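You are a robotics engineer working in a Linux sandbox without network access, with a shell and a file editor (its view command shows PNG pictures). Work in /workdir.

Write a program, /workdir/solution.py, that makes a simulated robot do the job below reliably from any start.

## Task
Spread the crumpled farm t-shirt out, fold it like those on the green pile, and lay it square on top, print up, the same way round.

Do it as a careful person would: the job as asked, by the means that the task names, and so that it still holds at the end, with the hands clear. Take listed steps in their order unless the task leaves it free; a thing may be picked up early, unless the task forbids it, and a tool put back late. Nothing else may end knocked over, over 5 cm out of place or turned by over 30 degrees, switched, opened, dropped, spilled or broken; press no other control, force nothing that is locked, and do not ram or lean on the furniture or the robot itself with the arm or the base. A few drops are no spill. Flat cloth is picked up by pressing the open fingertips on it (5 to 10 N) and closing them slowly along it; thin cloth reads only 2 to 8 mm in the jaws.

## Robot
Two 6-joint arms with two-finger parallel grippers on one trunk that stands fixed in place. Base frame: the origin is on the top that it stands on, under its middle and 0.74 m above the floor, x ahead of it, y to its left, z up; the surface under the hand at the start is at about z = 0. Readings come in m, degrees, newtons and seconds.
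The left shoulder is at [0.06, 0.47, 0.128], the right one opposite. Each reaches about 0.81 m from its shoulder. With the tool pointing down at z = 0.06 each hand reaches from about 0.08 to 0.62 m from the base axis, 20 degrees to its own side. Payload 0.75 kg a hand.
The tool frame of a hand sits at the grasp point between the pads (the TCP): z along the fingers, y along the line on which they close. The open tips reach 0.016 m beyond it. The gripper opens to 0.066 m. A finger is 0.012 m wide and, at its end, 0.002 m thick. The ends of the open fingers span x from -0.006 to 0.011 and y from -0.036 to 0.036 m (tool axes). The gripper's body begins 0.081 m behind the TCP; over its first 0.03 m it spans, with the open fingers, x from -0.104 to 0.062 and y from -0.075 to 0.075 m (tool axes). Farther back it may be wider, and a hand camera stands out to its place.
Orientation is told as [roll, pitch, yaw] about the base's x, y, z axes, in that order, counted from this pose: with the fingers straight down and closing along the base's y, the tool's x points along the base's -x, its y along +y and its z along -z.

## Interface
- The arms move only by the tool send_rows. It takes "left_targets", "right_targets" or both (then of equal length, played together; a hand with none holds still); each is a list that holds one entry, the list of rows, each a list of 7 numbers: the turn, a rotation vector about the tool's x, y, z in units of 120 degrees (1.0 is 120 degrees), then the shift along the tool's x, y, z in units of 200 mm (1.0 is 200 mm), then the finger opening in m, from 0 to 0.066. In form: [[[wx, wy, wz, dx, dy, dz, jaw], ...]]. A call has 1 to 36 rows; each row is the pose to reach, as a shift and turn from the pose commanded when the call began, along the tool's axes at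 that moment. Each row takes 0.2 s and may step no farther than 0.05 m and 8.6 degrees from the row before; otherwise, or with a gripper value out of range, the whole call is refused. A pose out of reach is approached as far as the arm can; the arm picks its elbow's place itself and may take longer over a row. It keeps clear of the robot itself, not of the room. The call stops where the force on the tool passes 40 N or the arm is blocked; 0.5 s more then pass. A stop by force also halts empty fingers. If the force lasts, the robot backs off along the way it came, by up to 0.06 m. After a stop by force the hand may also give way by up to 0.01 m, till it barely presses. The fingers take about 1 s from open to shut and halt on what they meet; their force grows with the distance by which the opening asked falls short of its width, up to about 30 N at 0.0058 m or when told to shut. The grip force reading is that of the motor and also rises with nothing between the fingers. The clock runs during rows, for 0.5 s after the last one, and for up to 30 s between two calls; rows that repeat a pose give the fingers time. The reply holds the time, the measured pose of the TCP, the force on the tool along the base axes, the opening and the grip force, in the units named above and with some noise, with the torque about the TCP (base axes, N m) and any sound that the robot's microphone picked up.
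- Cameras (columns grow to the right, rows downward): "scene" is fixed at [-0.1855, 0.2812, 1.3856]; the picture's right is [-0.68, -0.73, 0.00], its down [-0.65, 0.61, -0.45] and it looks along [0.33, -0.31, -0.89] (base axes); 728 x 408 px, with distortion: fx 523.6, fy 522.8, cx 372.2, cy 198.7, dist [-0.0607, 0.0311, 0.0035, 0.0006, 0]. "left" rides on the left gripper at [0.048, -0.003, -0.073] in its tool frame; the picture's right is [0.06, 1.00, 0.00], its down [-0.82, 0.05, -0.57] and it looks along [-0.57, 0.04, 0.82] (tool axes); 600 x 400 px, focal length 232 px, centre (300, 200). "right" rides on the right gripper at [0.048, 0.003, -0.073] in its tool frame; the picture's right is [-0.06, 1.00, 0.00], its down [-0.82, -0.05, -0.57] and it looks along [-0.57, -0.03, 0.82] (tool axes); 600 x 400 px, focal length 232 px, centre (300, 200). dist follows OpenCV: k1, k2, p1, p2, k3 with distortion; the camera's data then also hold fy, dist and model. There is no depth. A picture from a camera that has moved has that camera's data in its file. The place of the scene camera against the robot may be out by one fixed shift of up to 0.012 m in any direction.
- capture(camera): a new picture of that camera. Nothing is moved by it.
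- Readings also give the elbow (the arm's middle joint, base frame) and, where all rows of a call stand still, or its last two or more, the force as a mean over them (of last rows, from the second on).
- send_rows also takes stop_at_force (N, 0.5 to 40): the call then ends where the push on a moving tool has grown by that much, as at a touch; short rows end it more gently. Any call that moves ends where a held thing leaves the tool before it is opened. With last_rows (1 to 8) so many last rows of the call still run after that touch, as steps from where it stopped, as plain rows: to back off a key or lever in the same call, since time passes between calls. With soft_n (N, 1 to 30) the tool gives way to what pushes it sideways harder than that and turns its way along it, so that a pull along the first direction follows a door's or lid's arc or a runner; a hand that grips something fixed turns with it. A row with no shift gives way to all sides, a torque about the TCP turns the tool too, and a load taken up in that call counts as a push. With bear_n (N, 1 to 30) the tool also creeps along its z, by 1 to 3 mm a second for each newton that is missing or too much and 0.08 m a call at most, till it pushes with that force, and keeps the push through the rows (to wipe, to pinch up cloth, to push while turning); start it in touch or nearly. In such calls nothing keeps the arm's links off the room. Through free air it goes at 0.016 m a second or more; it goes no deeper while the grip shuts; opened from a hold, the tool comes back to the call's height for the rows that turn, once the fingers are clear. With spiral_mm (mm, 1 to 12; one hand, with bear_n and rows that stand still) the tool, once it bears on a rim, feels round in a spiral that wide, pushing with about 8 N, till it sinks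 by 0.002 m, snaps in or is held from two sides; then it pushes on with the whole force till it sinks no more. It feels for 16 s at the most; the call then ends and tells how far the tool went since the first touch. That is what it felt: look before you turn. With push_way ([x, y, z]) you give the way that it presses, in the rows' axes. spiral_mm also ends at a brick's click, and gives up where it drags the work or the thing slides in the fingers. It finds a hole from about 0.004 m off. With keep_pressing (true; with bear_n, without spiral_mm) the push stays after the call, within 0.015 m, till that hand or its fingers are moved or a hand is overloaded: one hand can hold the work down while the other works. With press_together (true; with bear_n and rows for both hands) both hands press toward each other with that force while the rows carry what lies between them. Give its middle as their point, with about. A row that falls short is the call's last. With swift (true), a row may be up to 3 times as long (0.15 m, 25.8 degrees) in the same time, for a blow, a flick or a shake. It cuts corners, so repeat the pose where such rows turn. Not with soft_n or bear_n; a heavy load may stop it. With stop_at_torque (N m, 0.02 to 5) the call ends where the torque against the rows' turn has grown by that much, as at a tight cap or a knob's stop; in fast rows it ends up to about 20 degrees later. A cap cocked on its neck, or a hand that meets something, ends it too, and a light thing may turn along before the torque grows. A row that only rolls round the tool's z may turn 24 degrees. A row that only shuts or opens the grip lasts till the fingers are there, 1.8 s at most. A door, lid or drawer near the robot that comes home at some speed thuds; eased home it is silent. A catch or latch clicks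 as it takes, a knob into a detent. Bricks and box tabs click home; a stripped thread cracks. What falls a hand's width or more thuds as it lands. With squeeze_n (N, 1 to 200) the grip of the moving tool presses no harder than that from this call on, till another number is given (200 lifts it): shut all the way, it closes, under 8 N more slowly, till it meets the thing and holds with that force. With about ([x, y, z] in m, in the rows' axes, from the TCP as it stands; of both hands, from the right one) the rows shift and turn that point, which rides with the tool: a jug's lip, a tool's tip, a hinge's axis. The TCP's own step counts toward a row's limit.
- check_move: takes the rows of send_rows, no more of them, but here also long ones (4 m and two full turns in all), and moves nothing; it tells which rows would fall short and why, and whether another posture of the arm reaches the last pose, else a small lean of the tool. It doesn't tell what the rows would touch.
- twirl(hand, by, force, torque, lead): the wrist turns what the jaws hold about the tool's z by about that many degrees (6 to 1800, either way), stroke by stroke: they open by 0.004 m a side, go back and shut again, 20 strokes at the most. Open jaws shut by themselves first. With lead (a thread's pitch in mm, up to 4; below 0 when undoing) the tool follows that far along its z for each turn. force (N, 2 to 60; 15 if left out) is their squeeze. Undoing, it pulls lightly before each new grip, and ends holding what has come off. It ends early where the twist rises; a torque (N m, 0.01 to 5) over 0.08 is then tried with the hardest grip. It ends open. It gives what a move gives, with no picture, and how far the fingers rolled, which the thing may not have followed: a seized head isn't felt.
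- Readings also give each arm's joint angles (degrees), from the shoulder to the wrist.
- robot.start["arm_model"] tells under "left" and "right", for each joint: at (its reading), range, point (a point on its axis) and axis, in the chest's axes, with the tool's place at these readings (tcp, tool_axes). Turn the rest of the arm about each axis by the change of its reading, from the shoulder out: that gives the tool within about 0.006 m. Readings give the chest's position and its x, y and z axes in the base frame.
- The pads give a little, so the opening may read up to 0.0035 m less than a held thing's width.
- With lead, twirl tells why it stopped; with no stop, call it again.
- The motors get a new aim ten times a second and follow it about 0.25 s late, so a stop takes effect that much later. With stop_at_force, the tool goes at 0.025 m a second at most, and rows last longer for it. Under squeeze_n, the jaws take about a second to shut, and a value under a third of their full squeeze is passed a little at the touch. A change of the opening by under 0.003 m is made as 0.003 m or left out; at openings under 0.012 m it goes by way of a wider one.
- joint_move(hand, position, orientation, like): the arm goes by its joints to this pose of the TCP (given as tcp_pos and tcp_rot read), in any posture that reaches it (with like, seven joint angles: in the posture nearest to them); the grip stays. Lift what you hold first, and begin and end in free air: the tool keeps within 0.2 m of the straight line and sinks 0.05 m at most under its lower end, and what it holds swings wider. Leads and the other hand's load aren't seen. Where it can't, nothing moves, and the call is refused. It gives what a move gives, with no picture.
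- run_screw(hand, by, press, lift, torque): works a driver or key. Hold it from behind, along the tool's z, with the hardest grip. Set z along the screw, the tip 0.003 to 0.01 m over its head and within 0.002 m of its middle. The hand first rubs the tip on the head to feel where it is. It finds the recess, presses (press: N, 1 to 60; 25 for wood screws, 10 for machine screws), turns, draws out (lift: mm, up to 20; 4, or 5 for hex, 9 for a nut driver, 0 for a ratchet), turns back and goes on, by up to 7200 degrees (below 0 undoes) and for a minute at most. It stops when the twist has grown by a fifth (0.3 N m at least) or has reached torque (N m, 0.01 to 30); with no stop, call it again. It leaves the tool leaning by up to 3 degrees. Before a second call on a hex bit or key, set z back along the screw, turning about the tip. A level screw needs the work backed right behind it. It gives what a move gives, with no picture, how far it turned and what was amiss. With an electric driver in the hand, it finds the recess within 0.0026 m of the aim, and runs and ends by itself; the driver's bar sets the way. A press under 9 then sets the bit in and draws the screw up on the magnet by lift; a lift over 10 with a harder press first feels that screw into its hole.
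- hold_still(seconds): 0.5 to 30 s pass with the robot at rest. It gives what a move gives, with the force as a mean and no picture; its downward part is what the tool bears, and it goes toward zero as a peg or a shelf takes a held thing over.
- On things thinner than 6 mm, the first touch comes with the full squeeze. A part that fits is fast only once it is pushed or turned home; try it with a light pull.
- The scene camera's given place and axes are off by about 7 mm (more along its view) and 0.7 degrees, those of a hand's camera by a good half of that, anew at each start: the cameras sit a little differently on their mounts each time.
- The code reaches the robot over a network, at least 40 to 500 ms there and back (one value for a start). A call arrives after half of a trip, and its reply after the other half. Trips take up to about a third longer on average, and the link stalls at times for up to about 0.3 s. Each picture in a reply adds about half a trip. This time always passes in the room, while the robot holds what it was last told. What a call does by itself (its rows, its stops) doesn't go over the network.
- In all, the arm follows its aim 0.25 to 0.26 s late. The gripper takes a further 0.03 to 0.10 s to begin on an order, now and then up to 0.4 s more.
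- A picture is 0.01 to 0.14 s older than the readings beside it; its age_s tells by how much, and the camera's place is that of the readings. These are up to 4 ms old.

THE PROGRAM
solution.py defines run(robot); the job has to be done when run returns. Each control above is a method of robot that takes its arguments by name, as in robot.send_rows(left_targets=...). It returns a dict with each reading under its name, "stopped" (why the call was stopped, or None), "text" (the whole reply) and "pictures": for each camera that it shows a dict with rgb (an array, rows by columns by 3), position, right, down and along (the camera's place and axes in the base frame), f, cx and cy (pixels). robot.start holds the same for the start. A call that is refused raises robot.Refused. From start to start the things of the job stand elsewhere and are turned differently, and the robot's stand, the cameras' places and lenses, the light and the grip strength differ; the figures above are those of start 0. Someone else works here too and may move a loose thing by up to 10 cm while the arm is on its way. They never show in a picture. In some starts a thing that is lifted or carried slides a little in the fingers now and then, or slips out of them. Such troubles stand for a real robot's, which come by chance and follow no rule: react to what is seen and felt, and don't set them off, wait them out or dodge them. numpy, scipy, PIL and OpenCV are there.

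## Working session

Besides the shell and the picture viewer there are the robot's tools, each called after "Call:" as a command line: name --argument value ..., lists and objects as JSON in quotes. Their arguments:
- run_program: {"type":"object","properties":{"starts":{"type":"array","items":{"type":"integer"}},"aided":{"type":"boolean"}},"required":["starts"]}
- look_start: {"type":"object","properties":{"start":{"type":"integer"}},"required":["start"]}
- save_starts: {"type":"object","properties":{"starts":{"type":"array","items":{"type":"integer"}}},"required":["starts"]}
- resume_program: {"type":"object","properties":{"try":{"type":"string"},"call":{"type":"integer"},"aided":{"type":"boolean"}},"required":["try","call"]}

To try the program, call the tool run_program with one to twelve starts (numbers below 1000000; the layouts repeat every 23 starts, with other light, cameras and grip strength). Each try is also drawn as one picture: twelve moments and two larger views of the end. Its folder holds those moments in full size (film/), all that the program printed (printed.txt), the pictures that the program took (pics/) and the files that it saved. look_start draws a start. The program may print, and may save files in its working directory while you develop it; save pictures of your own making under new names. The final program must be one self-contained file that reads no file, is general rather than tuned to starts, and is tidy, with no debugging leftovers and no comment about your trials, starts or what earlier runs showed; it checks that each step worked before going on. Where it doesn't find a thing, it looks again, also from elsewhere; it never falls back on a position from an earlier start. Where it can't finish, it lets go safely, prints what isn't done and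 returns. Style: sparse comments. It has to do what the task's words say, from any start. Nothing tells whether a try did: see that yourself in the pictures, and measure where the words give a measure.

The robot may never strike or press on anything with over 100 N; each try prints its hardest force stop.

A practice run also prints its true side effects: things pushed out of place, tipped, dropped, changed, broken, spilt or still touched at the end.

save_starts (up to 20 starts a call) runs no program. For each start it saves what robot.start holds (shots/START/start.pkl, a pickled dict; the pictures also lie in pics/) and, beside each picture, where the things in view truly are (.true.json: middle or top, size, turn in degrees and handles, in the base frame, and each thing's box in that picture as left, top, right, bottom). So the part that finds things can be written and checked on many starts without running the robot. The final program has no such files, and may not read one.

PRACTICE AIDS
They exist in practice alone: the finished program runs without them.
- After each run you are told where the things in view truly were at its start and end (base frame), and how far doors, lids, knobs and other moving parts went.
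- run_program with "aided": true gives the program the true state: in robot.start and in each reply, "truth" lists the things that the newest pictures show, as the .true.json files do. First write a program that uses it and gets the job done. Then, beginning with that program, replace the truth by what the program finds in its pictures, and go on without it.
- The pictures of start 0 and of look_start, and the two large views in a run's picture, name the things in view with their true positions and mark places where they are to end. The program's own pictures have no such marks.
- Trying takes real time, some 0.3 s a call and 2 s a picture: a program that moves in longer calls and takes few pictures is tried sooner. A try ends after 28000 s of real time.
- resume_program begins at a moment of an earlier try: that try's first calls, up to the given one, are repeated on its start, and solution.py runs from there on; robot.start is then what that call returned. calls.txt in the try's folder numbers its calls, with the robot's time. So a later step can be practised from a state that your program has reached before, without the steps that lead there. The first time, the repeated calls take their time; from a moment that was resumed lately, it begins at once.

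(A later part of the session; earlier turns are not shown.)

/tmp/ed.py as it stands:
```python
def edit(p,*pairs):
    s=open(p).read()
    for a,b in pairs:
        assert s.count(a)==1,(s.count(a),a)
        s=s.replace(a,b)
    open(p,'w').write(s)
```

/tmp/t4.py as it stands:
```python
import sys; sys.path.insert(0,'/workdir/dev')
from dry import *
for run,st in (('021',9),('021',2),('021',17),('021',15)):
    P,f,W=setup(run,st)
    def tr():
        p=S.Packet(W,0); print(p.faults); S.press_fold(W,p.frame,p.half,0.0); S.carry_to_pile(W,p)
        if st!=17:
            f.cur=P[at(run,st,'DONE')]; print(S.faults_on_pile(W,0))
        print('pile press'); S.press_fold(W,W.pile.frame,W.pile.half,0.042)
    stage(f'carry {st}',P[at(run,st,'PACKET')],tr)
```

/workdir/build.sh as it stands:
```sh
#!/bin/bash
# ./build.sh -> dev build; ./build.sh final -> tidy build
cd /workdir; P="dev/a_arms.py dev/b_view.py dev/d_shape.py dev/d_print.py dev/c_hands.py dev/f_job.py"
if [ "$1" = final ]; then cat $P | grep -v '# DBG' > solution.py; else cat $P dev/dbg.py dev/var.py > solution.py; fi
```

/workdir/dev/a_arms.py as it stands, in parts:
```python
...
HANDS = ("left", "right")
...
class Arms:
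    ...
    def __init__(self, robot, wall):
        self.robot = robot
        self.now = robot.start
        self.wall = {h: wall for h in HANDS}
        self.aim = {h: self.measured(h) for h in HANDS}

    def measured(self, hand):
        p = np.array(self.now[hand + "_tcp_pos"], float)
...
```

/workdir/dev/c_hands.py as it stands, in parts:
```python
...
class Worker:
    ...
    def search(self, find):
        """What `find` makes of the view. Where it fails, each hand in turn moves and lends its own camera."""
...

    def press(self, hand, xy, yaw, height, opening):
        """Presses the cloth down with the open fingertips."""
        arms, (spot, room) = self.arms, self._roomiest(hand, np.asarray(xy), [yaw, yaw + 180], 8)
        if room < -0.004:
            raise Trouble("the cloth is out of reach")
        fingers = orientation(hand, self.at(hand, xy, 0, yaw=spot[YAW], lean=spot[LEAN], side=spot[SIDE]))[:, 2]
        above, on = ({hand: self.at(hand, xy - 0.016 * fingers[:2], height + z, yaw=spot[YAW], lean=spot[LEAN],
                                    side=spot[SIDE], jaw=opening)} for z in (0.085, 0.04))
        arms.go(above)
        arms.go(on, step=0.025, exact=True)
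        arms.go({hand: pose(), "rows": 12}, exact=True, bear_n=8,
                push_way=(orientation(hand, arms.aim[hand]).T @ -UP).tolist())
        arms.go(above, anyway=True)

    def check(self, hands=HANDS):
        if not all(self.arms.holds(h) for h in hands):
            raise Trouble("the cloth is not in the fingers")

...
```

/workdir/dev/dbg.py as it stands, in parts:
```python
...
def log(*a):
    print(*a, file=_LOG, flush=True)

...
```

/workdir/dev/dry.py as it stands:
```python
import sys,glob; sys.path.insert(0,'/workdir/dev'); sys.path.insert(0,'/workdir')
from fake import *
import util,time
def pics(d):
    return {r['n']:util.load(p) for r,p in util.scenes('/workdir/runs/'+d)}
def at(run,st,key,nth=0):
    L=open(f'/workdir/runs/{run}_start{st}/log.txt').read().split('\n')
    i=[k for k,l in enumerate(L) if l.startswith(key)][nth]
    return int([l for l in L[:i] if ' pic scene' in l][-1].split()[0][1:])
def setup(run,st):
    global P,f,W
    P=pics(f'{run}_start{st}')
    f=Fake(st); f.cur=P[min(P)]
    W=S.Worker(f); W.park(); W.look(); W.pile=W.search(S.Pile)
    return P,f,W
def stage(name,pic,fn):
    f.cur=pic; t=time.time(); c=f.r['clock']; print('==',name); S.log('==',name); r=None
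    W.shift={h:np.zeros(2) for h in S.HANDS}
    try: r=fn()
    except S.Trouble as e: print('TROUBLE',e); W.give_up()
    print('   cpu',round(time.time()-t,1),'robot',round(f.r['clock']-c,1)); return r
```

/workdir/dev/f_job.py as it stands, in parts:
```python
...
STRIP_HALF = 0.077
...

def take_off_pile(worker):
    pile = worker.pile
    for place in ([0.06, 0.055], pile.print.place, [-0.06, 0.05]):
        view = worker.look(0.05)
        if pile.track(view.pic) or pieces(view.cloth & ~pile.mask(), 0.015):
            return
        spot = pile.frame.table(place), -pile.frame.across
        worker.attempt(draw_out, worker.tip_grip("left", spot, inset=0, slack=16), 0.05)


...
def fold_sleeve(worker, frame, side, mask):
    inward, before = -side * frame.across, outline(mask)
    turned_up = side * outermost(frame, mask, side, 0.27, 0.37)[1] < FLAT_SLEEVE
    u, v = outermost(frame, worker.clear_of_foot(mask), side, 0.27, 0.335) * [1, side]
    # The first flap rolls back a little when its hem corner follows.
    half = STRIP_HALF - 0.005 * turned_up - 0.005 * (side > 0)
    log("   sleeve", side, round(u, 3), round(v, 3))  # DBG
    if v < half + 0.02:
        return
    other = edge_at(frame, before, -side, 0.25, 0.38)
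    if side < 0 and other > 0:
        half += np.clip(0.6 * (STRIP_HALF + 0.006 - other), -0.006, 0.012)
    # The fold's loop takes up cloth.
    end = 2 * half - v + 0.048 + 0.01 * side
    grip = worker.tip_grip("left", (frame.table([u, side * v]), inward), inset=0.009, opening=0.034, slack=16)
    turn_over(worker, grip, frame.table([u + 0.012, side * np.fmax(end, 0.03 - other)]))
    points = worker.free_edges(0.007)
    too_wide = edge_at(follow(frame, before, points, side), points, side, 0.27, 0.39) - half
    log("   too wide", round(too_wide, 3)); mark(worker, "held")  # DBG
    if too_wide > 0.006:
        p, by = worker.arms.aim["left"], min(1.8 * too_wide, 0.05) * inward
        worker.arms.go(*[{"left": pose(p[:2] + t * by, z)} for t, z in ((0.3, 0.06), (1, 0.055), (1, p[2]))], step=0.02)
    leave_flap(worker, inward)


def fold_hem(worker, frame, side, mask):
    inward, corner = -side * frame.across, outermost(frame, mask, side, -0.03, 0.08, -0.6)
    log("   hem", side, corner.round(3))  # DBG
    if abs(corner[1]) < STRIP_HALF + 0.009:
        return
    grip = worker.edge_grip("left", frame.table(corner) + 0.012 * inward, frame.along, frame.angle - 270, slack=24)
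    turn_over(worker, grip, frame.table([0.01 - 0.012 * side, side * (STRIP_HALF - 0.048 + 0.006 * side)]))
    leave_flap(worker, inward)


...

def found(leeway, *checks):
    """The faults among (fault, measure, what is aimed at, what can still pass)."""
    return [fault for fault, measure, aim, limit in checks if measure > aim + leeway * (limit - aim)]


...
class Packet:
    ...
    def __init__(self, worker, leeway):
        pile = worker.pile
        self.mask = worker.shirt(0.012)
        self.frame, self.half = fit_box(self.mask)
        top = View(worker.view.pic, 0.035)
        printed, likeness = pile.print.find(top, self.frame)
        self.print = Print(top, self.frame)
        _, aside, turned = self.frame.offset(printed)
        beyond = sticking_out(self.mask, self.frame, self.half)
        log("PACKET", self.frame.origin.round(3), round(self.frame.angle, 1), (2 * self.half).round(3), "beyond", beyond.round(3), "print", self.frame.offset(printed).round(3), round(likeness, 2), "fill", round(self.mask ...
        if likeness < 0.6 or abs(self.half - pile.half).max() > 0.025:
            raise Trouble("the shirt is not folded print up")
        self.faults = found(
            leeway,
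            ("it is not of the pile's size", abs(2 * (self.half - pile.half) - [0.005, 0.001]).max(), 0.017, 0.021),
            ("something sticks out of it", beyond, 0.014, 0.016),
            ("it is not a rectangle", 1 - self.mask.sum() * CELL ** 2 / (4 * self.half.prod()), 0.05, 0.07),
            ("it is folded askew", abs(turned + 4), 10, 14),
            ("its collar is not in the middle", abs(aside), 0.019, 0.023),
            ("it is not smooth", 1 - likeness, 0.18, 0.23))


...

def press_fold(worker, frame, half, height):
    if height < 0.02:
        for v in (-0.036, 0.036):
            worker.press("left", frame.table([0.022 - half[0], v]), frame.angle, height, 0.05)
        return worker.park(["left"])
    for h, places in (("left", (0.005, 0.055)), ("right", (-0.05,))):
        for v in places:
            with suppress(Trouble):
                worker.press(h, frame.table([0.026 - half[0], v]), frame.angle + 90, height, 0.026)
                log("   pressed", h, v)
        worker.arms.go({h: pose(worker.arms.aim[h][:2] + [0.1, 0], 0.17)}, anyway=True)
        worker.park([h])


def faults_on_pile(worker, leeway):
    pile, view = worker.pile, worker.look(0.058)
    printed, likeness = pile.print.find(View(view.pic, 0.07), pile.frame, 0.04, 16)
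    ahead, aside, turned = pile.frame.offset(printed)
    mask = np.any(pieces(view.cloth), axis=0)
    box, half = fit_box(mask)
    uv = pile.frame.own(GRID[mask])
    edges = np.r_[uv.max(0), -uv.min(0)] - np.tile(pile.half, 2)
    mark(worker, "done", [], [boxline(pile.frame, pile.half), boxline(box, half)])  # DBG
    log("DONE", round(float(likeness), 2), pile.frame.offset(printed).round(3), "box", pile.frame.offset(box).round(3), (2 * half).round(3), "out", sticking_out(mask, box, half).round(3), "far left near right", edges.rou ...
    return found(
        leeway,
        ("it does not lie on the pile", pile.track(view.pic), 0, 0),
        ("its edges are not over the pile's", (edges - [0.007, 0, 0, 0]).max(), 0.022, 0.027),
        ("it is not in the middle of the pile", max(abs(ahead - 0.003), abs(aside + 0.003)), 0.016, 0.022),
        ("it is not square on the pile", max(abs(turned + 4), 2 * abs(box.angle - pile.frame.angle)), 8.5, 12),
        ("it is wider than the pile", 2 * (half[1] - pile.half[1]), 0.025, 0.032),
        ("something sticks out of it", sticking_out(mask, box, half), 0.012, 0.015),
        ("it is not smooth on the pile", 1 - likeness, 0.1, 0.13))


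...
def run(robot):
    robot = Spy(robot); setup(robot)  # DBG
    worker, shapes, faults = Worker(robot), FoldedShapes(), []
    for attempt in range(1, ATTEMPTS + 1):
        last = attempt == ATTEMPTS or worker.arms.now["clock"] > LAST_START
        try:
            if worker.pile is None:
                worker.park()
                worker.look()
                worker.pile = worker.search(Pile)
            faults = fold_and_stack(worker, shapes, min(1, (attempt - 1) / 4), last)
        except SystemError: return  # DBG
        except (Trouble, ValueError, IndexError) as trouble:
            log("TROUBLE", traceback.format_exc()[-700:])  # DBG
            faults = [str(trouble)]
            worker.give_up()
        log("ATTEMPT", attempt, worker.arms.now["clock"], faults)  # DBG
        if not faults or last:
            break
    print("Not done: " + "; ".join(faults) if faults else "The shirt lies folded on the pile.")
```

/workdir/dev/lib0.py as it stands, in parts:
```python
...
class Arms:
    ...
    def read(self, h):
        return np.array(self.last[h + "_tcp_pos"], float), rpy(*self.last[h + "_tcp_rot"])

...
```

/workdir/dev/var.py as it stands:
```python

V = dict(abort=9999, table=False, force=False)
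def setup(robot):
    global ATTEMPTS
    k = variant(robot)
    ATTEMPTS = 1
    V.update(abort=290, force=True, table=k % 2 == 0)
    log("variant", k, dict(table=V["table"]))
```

```bash
cd /workdir; cp dev/f_job.py dev/old/f_job_022.py; cp dev/c_hands.py dev/old/c_hands_022.py; cat dev/ed.py; python - <<'E'
import sys,re; sys.path.insert(0,'dev')
from ed import edit
s=open('dev/c_hands.py').read()
a=s.index('    def press(self'); b=s.index('    def check(self'); open('dev/c_hands.py','w').write(s[:a]+s[b:])
s=open('dev/f_job.py').read()
a=s.index('def press_fold('); b=s.index('def faults_on_pile('); s=s[:a]+s[b:]
s=''.join(l for l in s.splitlines(True) if 'press_fold' not in l)
open('dev/f_job.py','w').write(s)
edit('dev/f_job.py',
("""    # The first flap rolls back a little when its hem corner follows.
    half = STRIP_HALF - 0.005 * turned_up - 0.005 * (side > 0)
""","""    half = STRIP_HALF - 0.005 * turned_up - 0.002 * (side < 0)
"""),
("""        half += np.clip(0.6 * (STRIP_HALF + 0.006 - other), -0.006, 0.012)
    # The fold's loop takes up cloth.
    end = 2 * half - v + 0.048 + 0.01 * side
""","""        half += np.clip(0.6 * (STRIP_HALF + 0.009 - other), -0.007, 0.003)
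    # The fold's loop takes up cloth; a sleeve with its cuff turned up is stiffer and pulls the fold farther in.
    end = 2 * half - v + 0.048 + 0.01 * side + 0.014 * (side > 0 and turned_up)
"""),
("side * (STRIP_HALF - 0.048 + 0.006 * side)","side * (STRIP_HALF - 0.044 + 0.01 * side)"),
("def found(leeway, *checks):","def failing(leeway, *checks):"),
("self.faults = found(","self.faults = failing("),
("    return found(\n","    return failing(\n"),
)
E
cat > /tmp/v.py <<'E'
import re
s=open('/workdir/dev/var.py').read()
s=s[:s.index('V = dict')]+'''V = dict(abort=9999, force=False)
def setup(robot):
    global ATTEMPTS
    ATTEMPTS = 1
    V.update(abort=300, force=True)
    log("variant", 0, {})
'''
open('/workdir/dev/var.py','w').write(s)
E
python /tmp/v.py; cat dev/var.py; grep -n "V\[" dev/f_job.py dev/c_hands.py | cut -c1-150; cat /tmp/t6.py; grep -n "state\|FLAT\|trouble\|TROUBLE\|MISSED\|tight" runs/022_start19/log.txt | cut -c1-200
```

```text
def edit(p,*pairs):
    s=open(p).read()
    for a,b in pairs:
        assert s.count(a)==1,(s.count(a),a)
        s=s.replace(a,b)
    open(p,'w').write(s)

V = dict(abort=9999, force=False)
def setup(robot):
    global ATTEMPTS
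    ATTEMPTS = 1
    V.update(abort=300, force=True)
    log("variant", 0, {})
dev/f_job.py:150:        if worker.arms.now["clock"] > V["abort"]: raise SystemError  # DBG
dev/f_job.py:373:        log("   SEEN", error.round(3), round(likeness, 2), "corr", correction.round(3)); mark(worker, V["names"].pop(0), [], [boxline
dev/f_job.py:377:    V["names"] = ["short", "near", "there"]  # DBG
dev/f_job.py:432:    if V["force"]: packet.faults = []  # DBG
import sys; sys.path.insert(0,'/workdir/dev')
from dry import *
for run,st in (('021',0),('021',3),('021',17),('021',4)):
    P,f,W=setup(run,st)
    L=[l for l in open(f'/workdir/runs/{run}_start{st}/log.txt') if l.startswith('   FLAT')]
    for k in range(len(L)):
        def re():
            m=W.shirt(); fr,fit=S.fit_flat(m); pl=S.steps_from_flat(m,fr,fit,False,0); print(round(fit,2),pl and pl[0][0][0].__name__)
            if pl: pl[0][0][0](W,*pl[0][0][1:])
            else:
                for side in (1,-1): S.fold_sleeve(W,fr,side,m); S.fold_hem(W,fr,side,m)
        stage(f'flat {st} {k}',P[at(run,st,'   FLAT',k)],re)
6:state 0.11 167 0.0 None 0 0
40:state 0.55 223 0.89 [ True False  True  True] 0 0
63:state 0.55 160 0.92 [ True  True  True  True] 0 0
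84:state 0.89 177 0.96 [False  True  True  True] 0 0
85:   FLAT 0.388 [[0.337, -0.227], [0.324, 0.236]]
107:state 0.62 156 0.98 [ True  True  True  True] 0 0
128:state 0.88 178 0.91 [ True  True  True  True] 0 0
129:   FLAT 0.391 [[0.357, -0.19], [0.332, 0.238]]
151:state 0.67 187 0.93 [ True  True  True  True] 0 0
172:state 0.87 179 0.92 [ True  True  True  True] 0 0
```

```bash
cd /workdir; for r in 020 021 022; do for d in runs/${r}_start*; do python - "$d" <<'E'
import sys,re
d=sys.argv[1]; t=0; out=[]
for l in open(d+'/log.txt'):
    m=re.search(r' t=([\d.]+)',l)
    if m: t=float(m[1])
    if l.startswith('state'): out.append('%.0f:%s'%(t,l.split()[1]))
    if l.startswith('STRIP'): out.append('STRIP@%.0f'%t)
    if l.startswith('ATTEMPT'): out.append('| END@%.0f'%t)
    if l.startswith('trouble'): out.append('['+l[8:40].strip()+']')
print(d[5:],' '.join(out))
E
done; done
```

```text
020_start1 2:0.15 58:0.64 113:0.67 168:0.63 198:0.63 234:0.92 STRIP@305 | END@376
020_start11 2:0.11 78:0.48 145:0.54 179:0.64 218:0.93 STRIP@293 | END@366
020_start12 2:0.17 82:0.48 153:0.52 233:0.53 270:0.63
020_start14 3:0.05 78:0.58 114:0.61 163:0.93 STRIP@262 | END@367
020_start16 2:0.11 58:0.55 89:0.65 125:0.94 STRIP@198 | END@269
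020_start18 2:0.14 81:0.73 124:0.64 172:0.95 STRIP@260 | END@348
020_start19 3:0.11 73:0.64 109:0.6 152:0.87 STRIP@240 | END@325
020_start20 2:0.15 73:0.67 109:0.65 157:0.93 STRIP@242 | END@324
020_start21 2:0.15 66:0.7 101:0.63 146:0.96 [the left hand fell short] STRIP@261 | END@340
020_start22 2:0.15 87:0.52 131:0.66 180:0.91 STRIP@276 | END@365
020_start7 2:0.15 65:0.69 95:0.64 137:0.93 STRIP@222 | END@301
020_start8 2:0.15 63:0.52 94:0.63 132:0.91 STRIP@208 | END@291
021_start0 2:0.12 75:0.59 [the fingers did not catch the cl] 98:0.6 159:0.6 188:0.63 236:0.92 300:0.61 329:0.66 375:0.89 411:0.65 452:0.92 STRIP@527 | END@615 691:0.57
021_start10 2:0.11 57:0.4 114:0.68 170:0.32 231:0.66 260:0.63 296:0.93 STRIP@368 | END@449 508:0.44 568:0.44 626:0.43
021_start13 3:0.16 70:0.67 126:0.7 203:0.63 239:0.65 282:0.96 STRIP@389 | END@462 540:0.63 580:0.83 659:0.49
021_start15 2:0.11 60:0.63 91:0.62 126:0.93 156:0.91 STRIP@228 | END@299 361:0.4 417:0.61 445:0.66 481:0.96 STRIP@551 | END@621
021_start17 2:0.15 90:0.62 136:0.65 183:0.89 224:0.89 STRIP@322 | END@434 [stopped in row 2 (left hand): th] 491:0.36 564:0.33 637:0.42
021_start2 3:0.08 65:0.64 96:0.63 132:0.91 STRIP@205 | END@278 338:0.31 396:0.54 431:0.8 488:0.65 519:0.64 555:0.96 STRIP@628 | END@700
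021_start23 2:0.03 75:0.59 114:0.6 153:0.63 198:0.91 239:0.91 STRIP@340 | END@438 509:0.35 578:0.68 610:0.62 662:0.93
021_start3 2:0.13 64:0.51 107:0.62 149:0.87 185:0.66 227:0.91 STRIP@303 | END@382 456:0.22 526:0.64 555:0.6 598:0.87 628:0.67
021_start4 2:0.11 62:0.7 93:0.63 129:0.97 STRIP@200 | END@273 333:0.36 389:0.66 424:0.94 STRIP@514 | END@585
021_start5 2:0.11 81:0.63 118:0.62 157:0.91 194:0.93 STRIP@289 | END@388 457:0.36 526:0.69 562:0.62 604:0.91 640:0.93
021_start6 2:0.11 61:0.55 91:0.58 127:0.94 STRIP@219 | END@291 351:0.35 412:0.37 479:0.47 509:0.55 569:0.63 601:0.64 637:0.95
021_start9 2:0.15 68:0.45 111:0.59 153:0.91 STRIP@241 | END@320 393:0.42 450:0.65 484:0.62 526:0.91 563:0.93 STRIP@642 | END@717
022_start1 2:0.14 58:0.63 91:0.63 127:0.96 STRIP@215 | END@341
022_start11 2:0.11 65:0.6 132:0.71 203:0.64 238:0.65 278:0.92 STRIP@355 | END@485
022_start12 2:0.17 90:0.53 136:0.61 186:0.93 STRIP@290 [the left hand fell short] | END@442
022_start14 3:0.15 82:0.75 125:0.63 172:0.92 STRIP@278 [the left hand fell short] | END@403
022_start16 2:0.11 64:0.57 92:0.62 135:0.93 STRIP@206 [the left hand fell short] | END@322
022_start18 2:0.14 80:0.54 122:0.62 178:0.93 STRIP@270 | END@403
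022_start19 3:0.11 74:0.55 111:0.55 153:0.89 190:0.62 232:0.88 268:0.67 309:0.87
022_start20 2:0.15 70:0.5 107:0.63 148:0.93 STRIP@256 [the left hand fell short] | END@370
022_start21 2:0.15 68:0.67 102:0.65 141:0.94 STRIP@222 [the left hand fell short] | END@348
022_start22 2:0.15 82:0.62 126:0.64 174:0.94 STRIP@283 [the left hand fell short] | END@407
022_start7 2:0.15 68:0.6 101:0.65 144:0.93 STRIP@231 | END@354
022_start8 2:0.13 64:0.54 96:0.7 133:0.95 STRIP@209 | END@339
```

```bash
cd /workdir; for s in 12 16 21; do grep -n -B4 -A2 "^trouble" runs/022_start$s/log.txt | cut -c1-230; echo; done; ./build.sh; timeout 500 python /tmp/t6.py 2>&1 | tail -40
```

```text
234-#176 send_rows t=428.2 wall=2575 stop=None [] | l p=[0.053, -0.1707, 0.1056] r=[-0.1, -28.7, -90.3] F=[-0.7, -9.8, 0.2] w=0.0244 g=0.1 
235-   pressed left 0.055
236-#177 send_rows t=430.1 wall=2577 stop=None [] | l p=[0.1486, -0.1668, 0.147] r=[4.7, -32.2, -91.5] F=[-1.0, 1.7, -2.5] w=0.0244 g=0.0 
237-#178 send_rows t=434.6 wall=2579 stop=None [] | l p=[0.2666, 0.544, 0.1553] r=[-3.1, 2.3, 19.3] F=[-3.0, -1.0, -1.3] w=0.0244 g=0.0 
238:trouble the left hand fell short
239-#179 send_rows t=436.5 wall=2580 stop=None [] | l p=[0.2681, 0.5458, 0.1669] r=[-3.2, 2.8, 19.2] F=[-1.2, -1.8, -2.8] w=0.0404 g=0.0 | r p=[0.3087, -0.4474, 0.208] r=[0.0, 4.6, 5.2] F=[-2.2, -0.1, -1.3] w=0.0396 g=0.1 
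240-#180 send_rows t=437.8 wall=2581 stop=None [] | l p=[0.2948, 0.5559, 0.1878] r=[-3.2, 2.5, 19.4] F=[-1.9, -1.0, -1.2] w=0.0404 g=0.0 | r p=[0.31, -0.4474, 0.2277] r=[-0.1, 4.5, 5.2] F=[-2.4, 0.1, -1.2] w=0.0396 g=0.1 

223-#163 send_rows t=312.1 wall=2172 stop=None [] | l p=[0.0665, -0.1739, 0.1058] r=[-0.3, -28.5, -89.1] F=[-1.1, -5.6, -0.9] w=0.0258 g=0.0 
224-   pressed left 0.055
225-#164 send_rows t=313.4 wall=2177 stop=None [] | l p=[0.1683, -0.1722, 0.1482] r=[5.6, -35.8, -90.6] F=[1.8, -9.4, 0.9] w=0.0258 g=0.0 
226-#165 send_rows t=317.3 wall=2180 stop=None [] | l p=[0.265, 0.5484, 0.1602] r=[-3.2, 2.2, 20.0] F=[-2.0, -0.6, -1.6] w=0.0258 g=0.1 
227:trouble the left hand fell short
228-#166 send_rows t=318.6 wall=2181 stop=None [] | l p=[0.266, 0.5491, 0.1702] r=[-3.3, 2.8, 19.9] F=[-0.3, -0.2, -2.4] w=0.0398 g=0.1 | r p=[0.31, -0.4499, 0.2049] r=[-0.1, 0.7, 5.0] F=[0.8, -0.7, -1.6] w=0.0403 g=0.0 
229-#167 send_rows t=319.5 wall=2182 stop=None [] | l p=[0.2916, 0.5602, 0.1922] r=[-3.2, 2.2, 19.8] F=[-2.1, -0.3, -2.0] w=0.0398 g=0.1 | r p=[0.3107, -0.4496, 0.2246] r=[-0.1, 0.8, 5.0] F=[0.1, 0.2, -2.9] w=0.0403 g=0.1 

219-#161 send_rows t=336.6 wall=2146 stop=None [] | l p=[0.0531, -0.1635, 0.1026] r=[-0.1, -24.4, -89.7] F=[-0.6, -1.6, -3.2] w=0.0242 g=0.1 
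220-   pressed left 0.055
221-#162 send_rows t=338.0 wall=2148 stop=None [] | l p=[0.1536, -0.1644, 0.1505] r=[4.7, -32.4, -90.9] F=[0.2, -9.7, 1.0] w=0.0242 g=0.0 
222-#163 send_rows t=342.2 wall=2150 stop=None [] | l p=[0.2656, 0.5462, 0.1561] r=[-3.4, 2.2, 19.4] F=[-2.5, -0.3, -2.0] w=0.0242 g=0.0 
223:trouble the left hand fell short
224-#164 send_rows t=343.1 wall=2151 stop=None [] | l p=[0.2667, 0.5472, 0.1665] r=[-3.4, 2.8, 19.3] F=[-0.3, -0.4, -2.4] w=0.0403 g=0.0 | r p=[0.3058, -0.4525, 0.2078] r=[-0.1, 4.5, 4.9] F=[-2.3, -1.4, -2.0] w=0.0396 g=0.2 
225-#165 send_rows t=344.1 wall=2151 stop=None [] | l p=[0.292, 0.5585, 0.1874] r=[-3.4, 2.5, 19.4] F=[-2.2, -1.4, -1.6] w=0.0403 g=0.1 | r p=[0.3072, -0.4524, 0.2273] r=[-0.1, 4.5, 4.9] F=[-2.5, 0.5, -2.4] w=0.0396 g=0.0 

== flat 0 0
0.92 None
   cpu 2.5 robot 74.0
== flat 0 1
0.89 lay_by_hem
   cpu 1.8 robot 31.4
== flat 0 2
0.92 None
   cpu 2.9 robot 77.0
== flat 3 0
0.87 lay_by_hem
   cpu 2.5 robot 31.6
== flat 3 1
0.91 None
   cpu 3.3 robot 74.8
== flat 3 2
0.87 stretch_and_lay
   cpu 1.7 robot 31.0
== flat 17 0
0.89 None
   cpu 2.4 robot 74.4
== flat 17 1
0.89 None
   cpu 2.1 robot 73.6
== flat 4 0
0.97 None
   cpu 2.4 robot 76.4
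== flat 4 1
0.94 None
   cpu 2.2 robot 75.4
```

```bash
cd /workdir; python - <<'E'
import re,numpy as np
for d in ('021_start17','021_start0','021_start2','021_start9','020_start21'):
    print(d)
    for h,c in (('l',(0.27,0.55)),('r',(0.31,-0.45))):
        out=[]
        for l in open('runs/'+d+'/log.txt'):
            if l.startswith('trouble') or 'PINCHSTOP' in l: out.append('**')
            m=re.search(r'\| %s p=\[(.*?)\] r=\[(.*?)\]'%h,l)
            if m:
                p=np.array(m[1].split(','),float); r=np.array(m[2].split(','),float)
                if np.hypot(*(p[:2]-c))<0.03 and p[2]>0.13: out.append('%d,%d,%d/%.0f,%.0f,%.0f'%(*(1000*(p-[*c,0.2])).round(),*r))
        print('  ',h,' '.join(out))
E
grep -n "joint_move" -r dev/*.py | cut -c1-160 | head
```

```text
021_start17
   l 3,-2,2/-0,0,20 -5,-1,-6/-0,0,20 -2,-2,-8/-0,0,19 -3,-1,-8/-1,0,20 -3,-2,-5/-0,0,20 -3,-1,-11/-1,0,20 -4,-1,-7/-1,0,20 -3,0,-11/-1,0,20 -4,0,-6/-0,1,20 -2,-1,-12/-0,1,20 -4,-2,-4/-1,0,20 -6,-4,-13/-2,1,20 -5,-2,-12/-2,2,20 -7,-4,-27/-2,2,20 ** 1,-2,-7/-0,1,20 1,-2,-5/-0,0,20 -2,-3,-11/-0,0,20 -1,-2,-7/-0,0,19 -4,-2,-14/-1,0,20 -3,0,-11/-1,0,20
   r 2,-1,3/0,-1,5 1,0,0/-0,-0,5 -3,1,-9/-0,1,5 -1,4,-7/-0,0,6 -3,1,-5/-0,1,5 -3,3,-12/-0,1,5 -3,2,-5/-0,1,5 -5,4,-4/1,5,6 1,4,-2/0,1,6 0,4,-3/0,1,5 ** 2,3,-5/1,-0,5 2,3,-5/1,-0,5 0,3,-5/1,-0,5 -4,3,-18/2,0,5 -3,3,-14/2,-0,5 -3,2,-16/1,0,5
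021_start0
   l 1,-2,1/-0,-0,20 1,0,-7/-0,0,20 -2,-3,-7/-0,1,19 ** -2,-2,5/-0,1,20 27,9,26/-0,0,20 3,0,-2/-0,0,20 1,0,-3/-0,0,20 -3,-3,-4/-1,0,20 0,-3,-10/-0,1,20 0,-5,-9/-0,1,19 -1,-5,-6/-0,0,20 -2,-3,-6/-0,0,20 1,-2,-5/-0,0,19 0,0,-9/-1,0,20 -2,-3,-5/-0,0,20 -1,1,-9/-0,1,19 -2,1,-4/-0,0,20 -3,1,-6/-0,0,20 -4,4,-7/-1,0,20 -7,4,-6/-0,1,20 -3,5,-10/-0,1,20 -2,6,-3/-1,0,20 -5,2,-8/-0,0,20 -5,6,-10/-0,0,20 -7,7,-5/-1,0,20
   r 1,-2,3/-0,-1,4 -1,-1,0/-0,-0,5 -1,1,-10/-0,1,5 ** 2,2,-8/-0,-0,5 2,2,-8/0,-0,5 0,1,-8/0,0,5 -4,2,-9/-0,1,5 -3,5,-10/-0,1,5 -5,0,-4/-0,1,5 -4,0,-1/-0,0,5 -6,-1,-10/-0,1,5 -5,2,-8/-0,1,6 -4,-2,-7/-0,1,5 -3,-1,-6/-0,1,6 -3,-3,-7/-0,1,5 -3,-6,-5/0,1,5 -4,-4,-5/0,4,6 0,-6,-3/-0,0,5 -4,-5,-11/0,1,6
021_start2
   l 1,-2,4/-1,-0,20 -1,-3,-7/-1,0,20 -2,-3,-9/-1,1,19 1,-3,-12/-1,1,19 0,-3,-11/-1,1,20 -3,-6,-8/-1,1,19 -2,-4,-11/-1,1,20 -5,-5,-8/-1,1,20 0,-4,-11/-1,1,20 -2,-2,-7/-1,0,20 -1,-4,-13/-0,0,20 -1,-4,-13/-1,1,20 0,-4,-11/-1,1,19 -1,-2,-12/-0,0,20 -1,-4,-10/-1,1,20 -4,-3,-12/-1,1,20 -5,-3,-9/-1,0,20 -2,-3,-13/-1,1,20 -3,-5,-11/-1,1,19 -4,-4,-8/-1,1,20 -6,-2,-7/-1,0,19 -6,-4,-13/-1,1,20 -8,-3,-7/-1,1,20 -6,-2,-11/-1,1,20 -6,-2,-4/-1,0,20 -4,-1,-15/-1,1,20
   r 2,-1,-1/-0,-4,5 -2,0,-2/-0,-0,5 0,2,-7/-0,0,5 -4,-2,-14/-0,0,5 -5,-1,-5/-0,0,5 -5,0,-4/-0,0,5 -8,1,-9/-0,1,6 -6,0,-6/-0,0,5 -7,1,-4/-0,0,6 -7,-1,-1/-0,0,5 -7,3,-9/-0,0,6 -9,0,-9/-0,0,5 -9,-1,-6/-0,-0,5 -5,2,-4/-0,-0,6 -7,4,-5/-0,-0,6 -8,1,-8/0,1,5 -12,3,-7/-0,0,5 -10,6,-5/-0,0,6
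021_start9
   l 2,-1,3/-0,-0,20 -3,-2,-5/-0,0,20 -1,-1,-7/-0,0,19 -1,1,-8/-0,1,19 0,0,-5/-0,0,20 0,-1,-3/-0,0,19 0,-3,-4/-0,0,20 -2,0,-5/-0,0,20 -1,-2,-12/-0,1,19 -2,-3,-4/-0,0,20 -4,1,-11/-0,0,20 -3,-2,-8/-0,0,20 -2,0,-8/-0,0,20 -2,-2,-10/-0,0,20 0,1,-9/-0,0,19 -2,3,-8/-1,1,20 -4,1,-5/-0,0,20 -1,0,-8/-0,0,20 -2,0,-6/-0,0,19 -4,1,-5/-0,0,20 -7,2,-5/-0,0,20 -7,-1,-12/-0,1,19 -7,-2,-1/-0,-0,20 -8,-2,-10/-0,0,20
   r 0,-2,2/-0,-0,5 -1,-2,-1/-0,-0,5 -1,3,-9/-0,1,6 -1,1,-13/0,1,5 -1,1,-7/-0,1,5 -1,5,-5/-0,1,5 -3,4,-6/0,0,6 1,3,-3/-0,-0,5 -1,4,-9/-0,1,6 1,3,-6/0,0,5 -2,6,-2/-0,1,6 -1,4,-10/-0,1,5 -1,4,-7/0,1,5 -1,2,-10/-0,1,5 0,2,-8/0,1,5 -3,3,-5/-0,0,6
020_start21
   l 2,1,3/-0,-0,20 -1,-4,-5/-0,0,20 0,-4,-6/-0,0,20 -1,-5,-3/-0,1,19 -6,-6,-3/-0,-0,20 -9,-7,2/-0,-0,19 -7,-6,-5/-0,-0,20 ** -2,-2,-4/0,1,19 -1,-1,-3/0,1,20 2,0,-5/0,2,19 -5,2,-7/0,1,20 -5,3,-3/0,1,19 -6,2,-6/-0,1,20 -5,1,-6/0,1,20
   r 1,-4,2/0,-1,4 0,-3,-1/-0,-0,5 0,5,-6/-0,1,5 -1,3,-10/0,1,6 -1,4,-3/-0,1,5 ** -1,3,9/-0,1,5 -1,1,27/-0,1,5 2,1,3/-0,-0,5 2,1,2/-0,-0,5 2,-1,-9/0,1,5 -5,-2,-2/0,4,6
```

```bash
cd /workdir; python - <<'E'
import sys; sys.path.insert(0,'dev')
from ed import edit
edit('dev/a_arms.py',
("""        self.aim = {h: self.measured(h) for h in HANDS}

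    def measured""","""        self.rebase()

    def rebase(self):
        \"\"\"Takes the readings as the aim. Rows are relative, so their errors add up otherwise.\"\"\"
        self.aim = {h: self.measured(h) for h in HANDS}

    def measured"""))
edit('dev/f_job.py',
("""    take_off_pile(worker)
    fold_in_half""","""    take_off_pile(worker)
    fold_in_half"""),
("""        try:
            if worker.pile is None:""","""        worker.arms.rebase()
        try:
            if worker.pile is None:"""))
E
./build.sh; python -c "import ast;ast.parse(open('solution.py').read())"; sed -i 's/S.press_fold([^)]*)/None/g' /tmp/t4.py; timeout 300 python /tmp/t6.py 2>&1 | tail -4; cp solution.py dev/solution_023.py
```

```text
   cpu 2.2 robot 76.4
== flat 4 1
0.94 None
   cpu 2.3 robot 75.4
```

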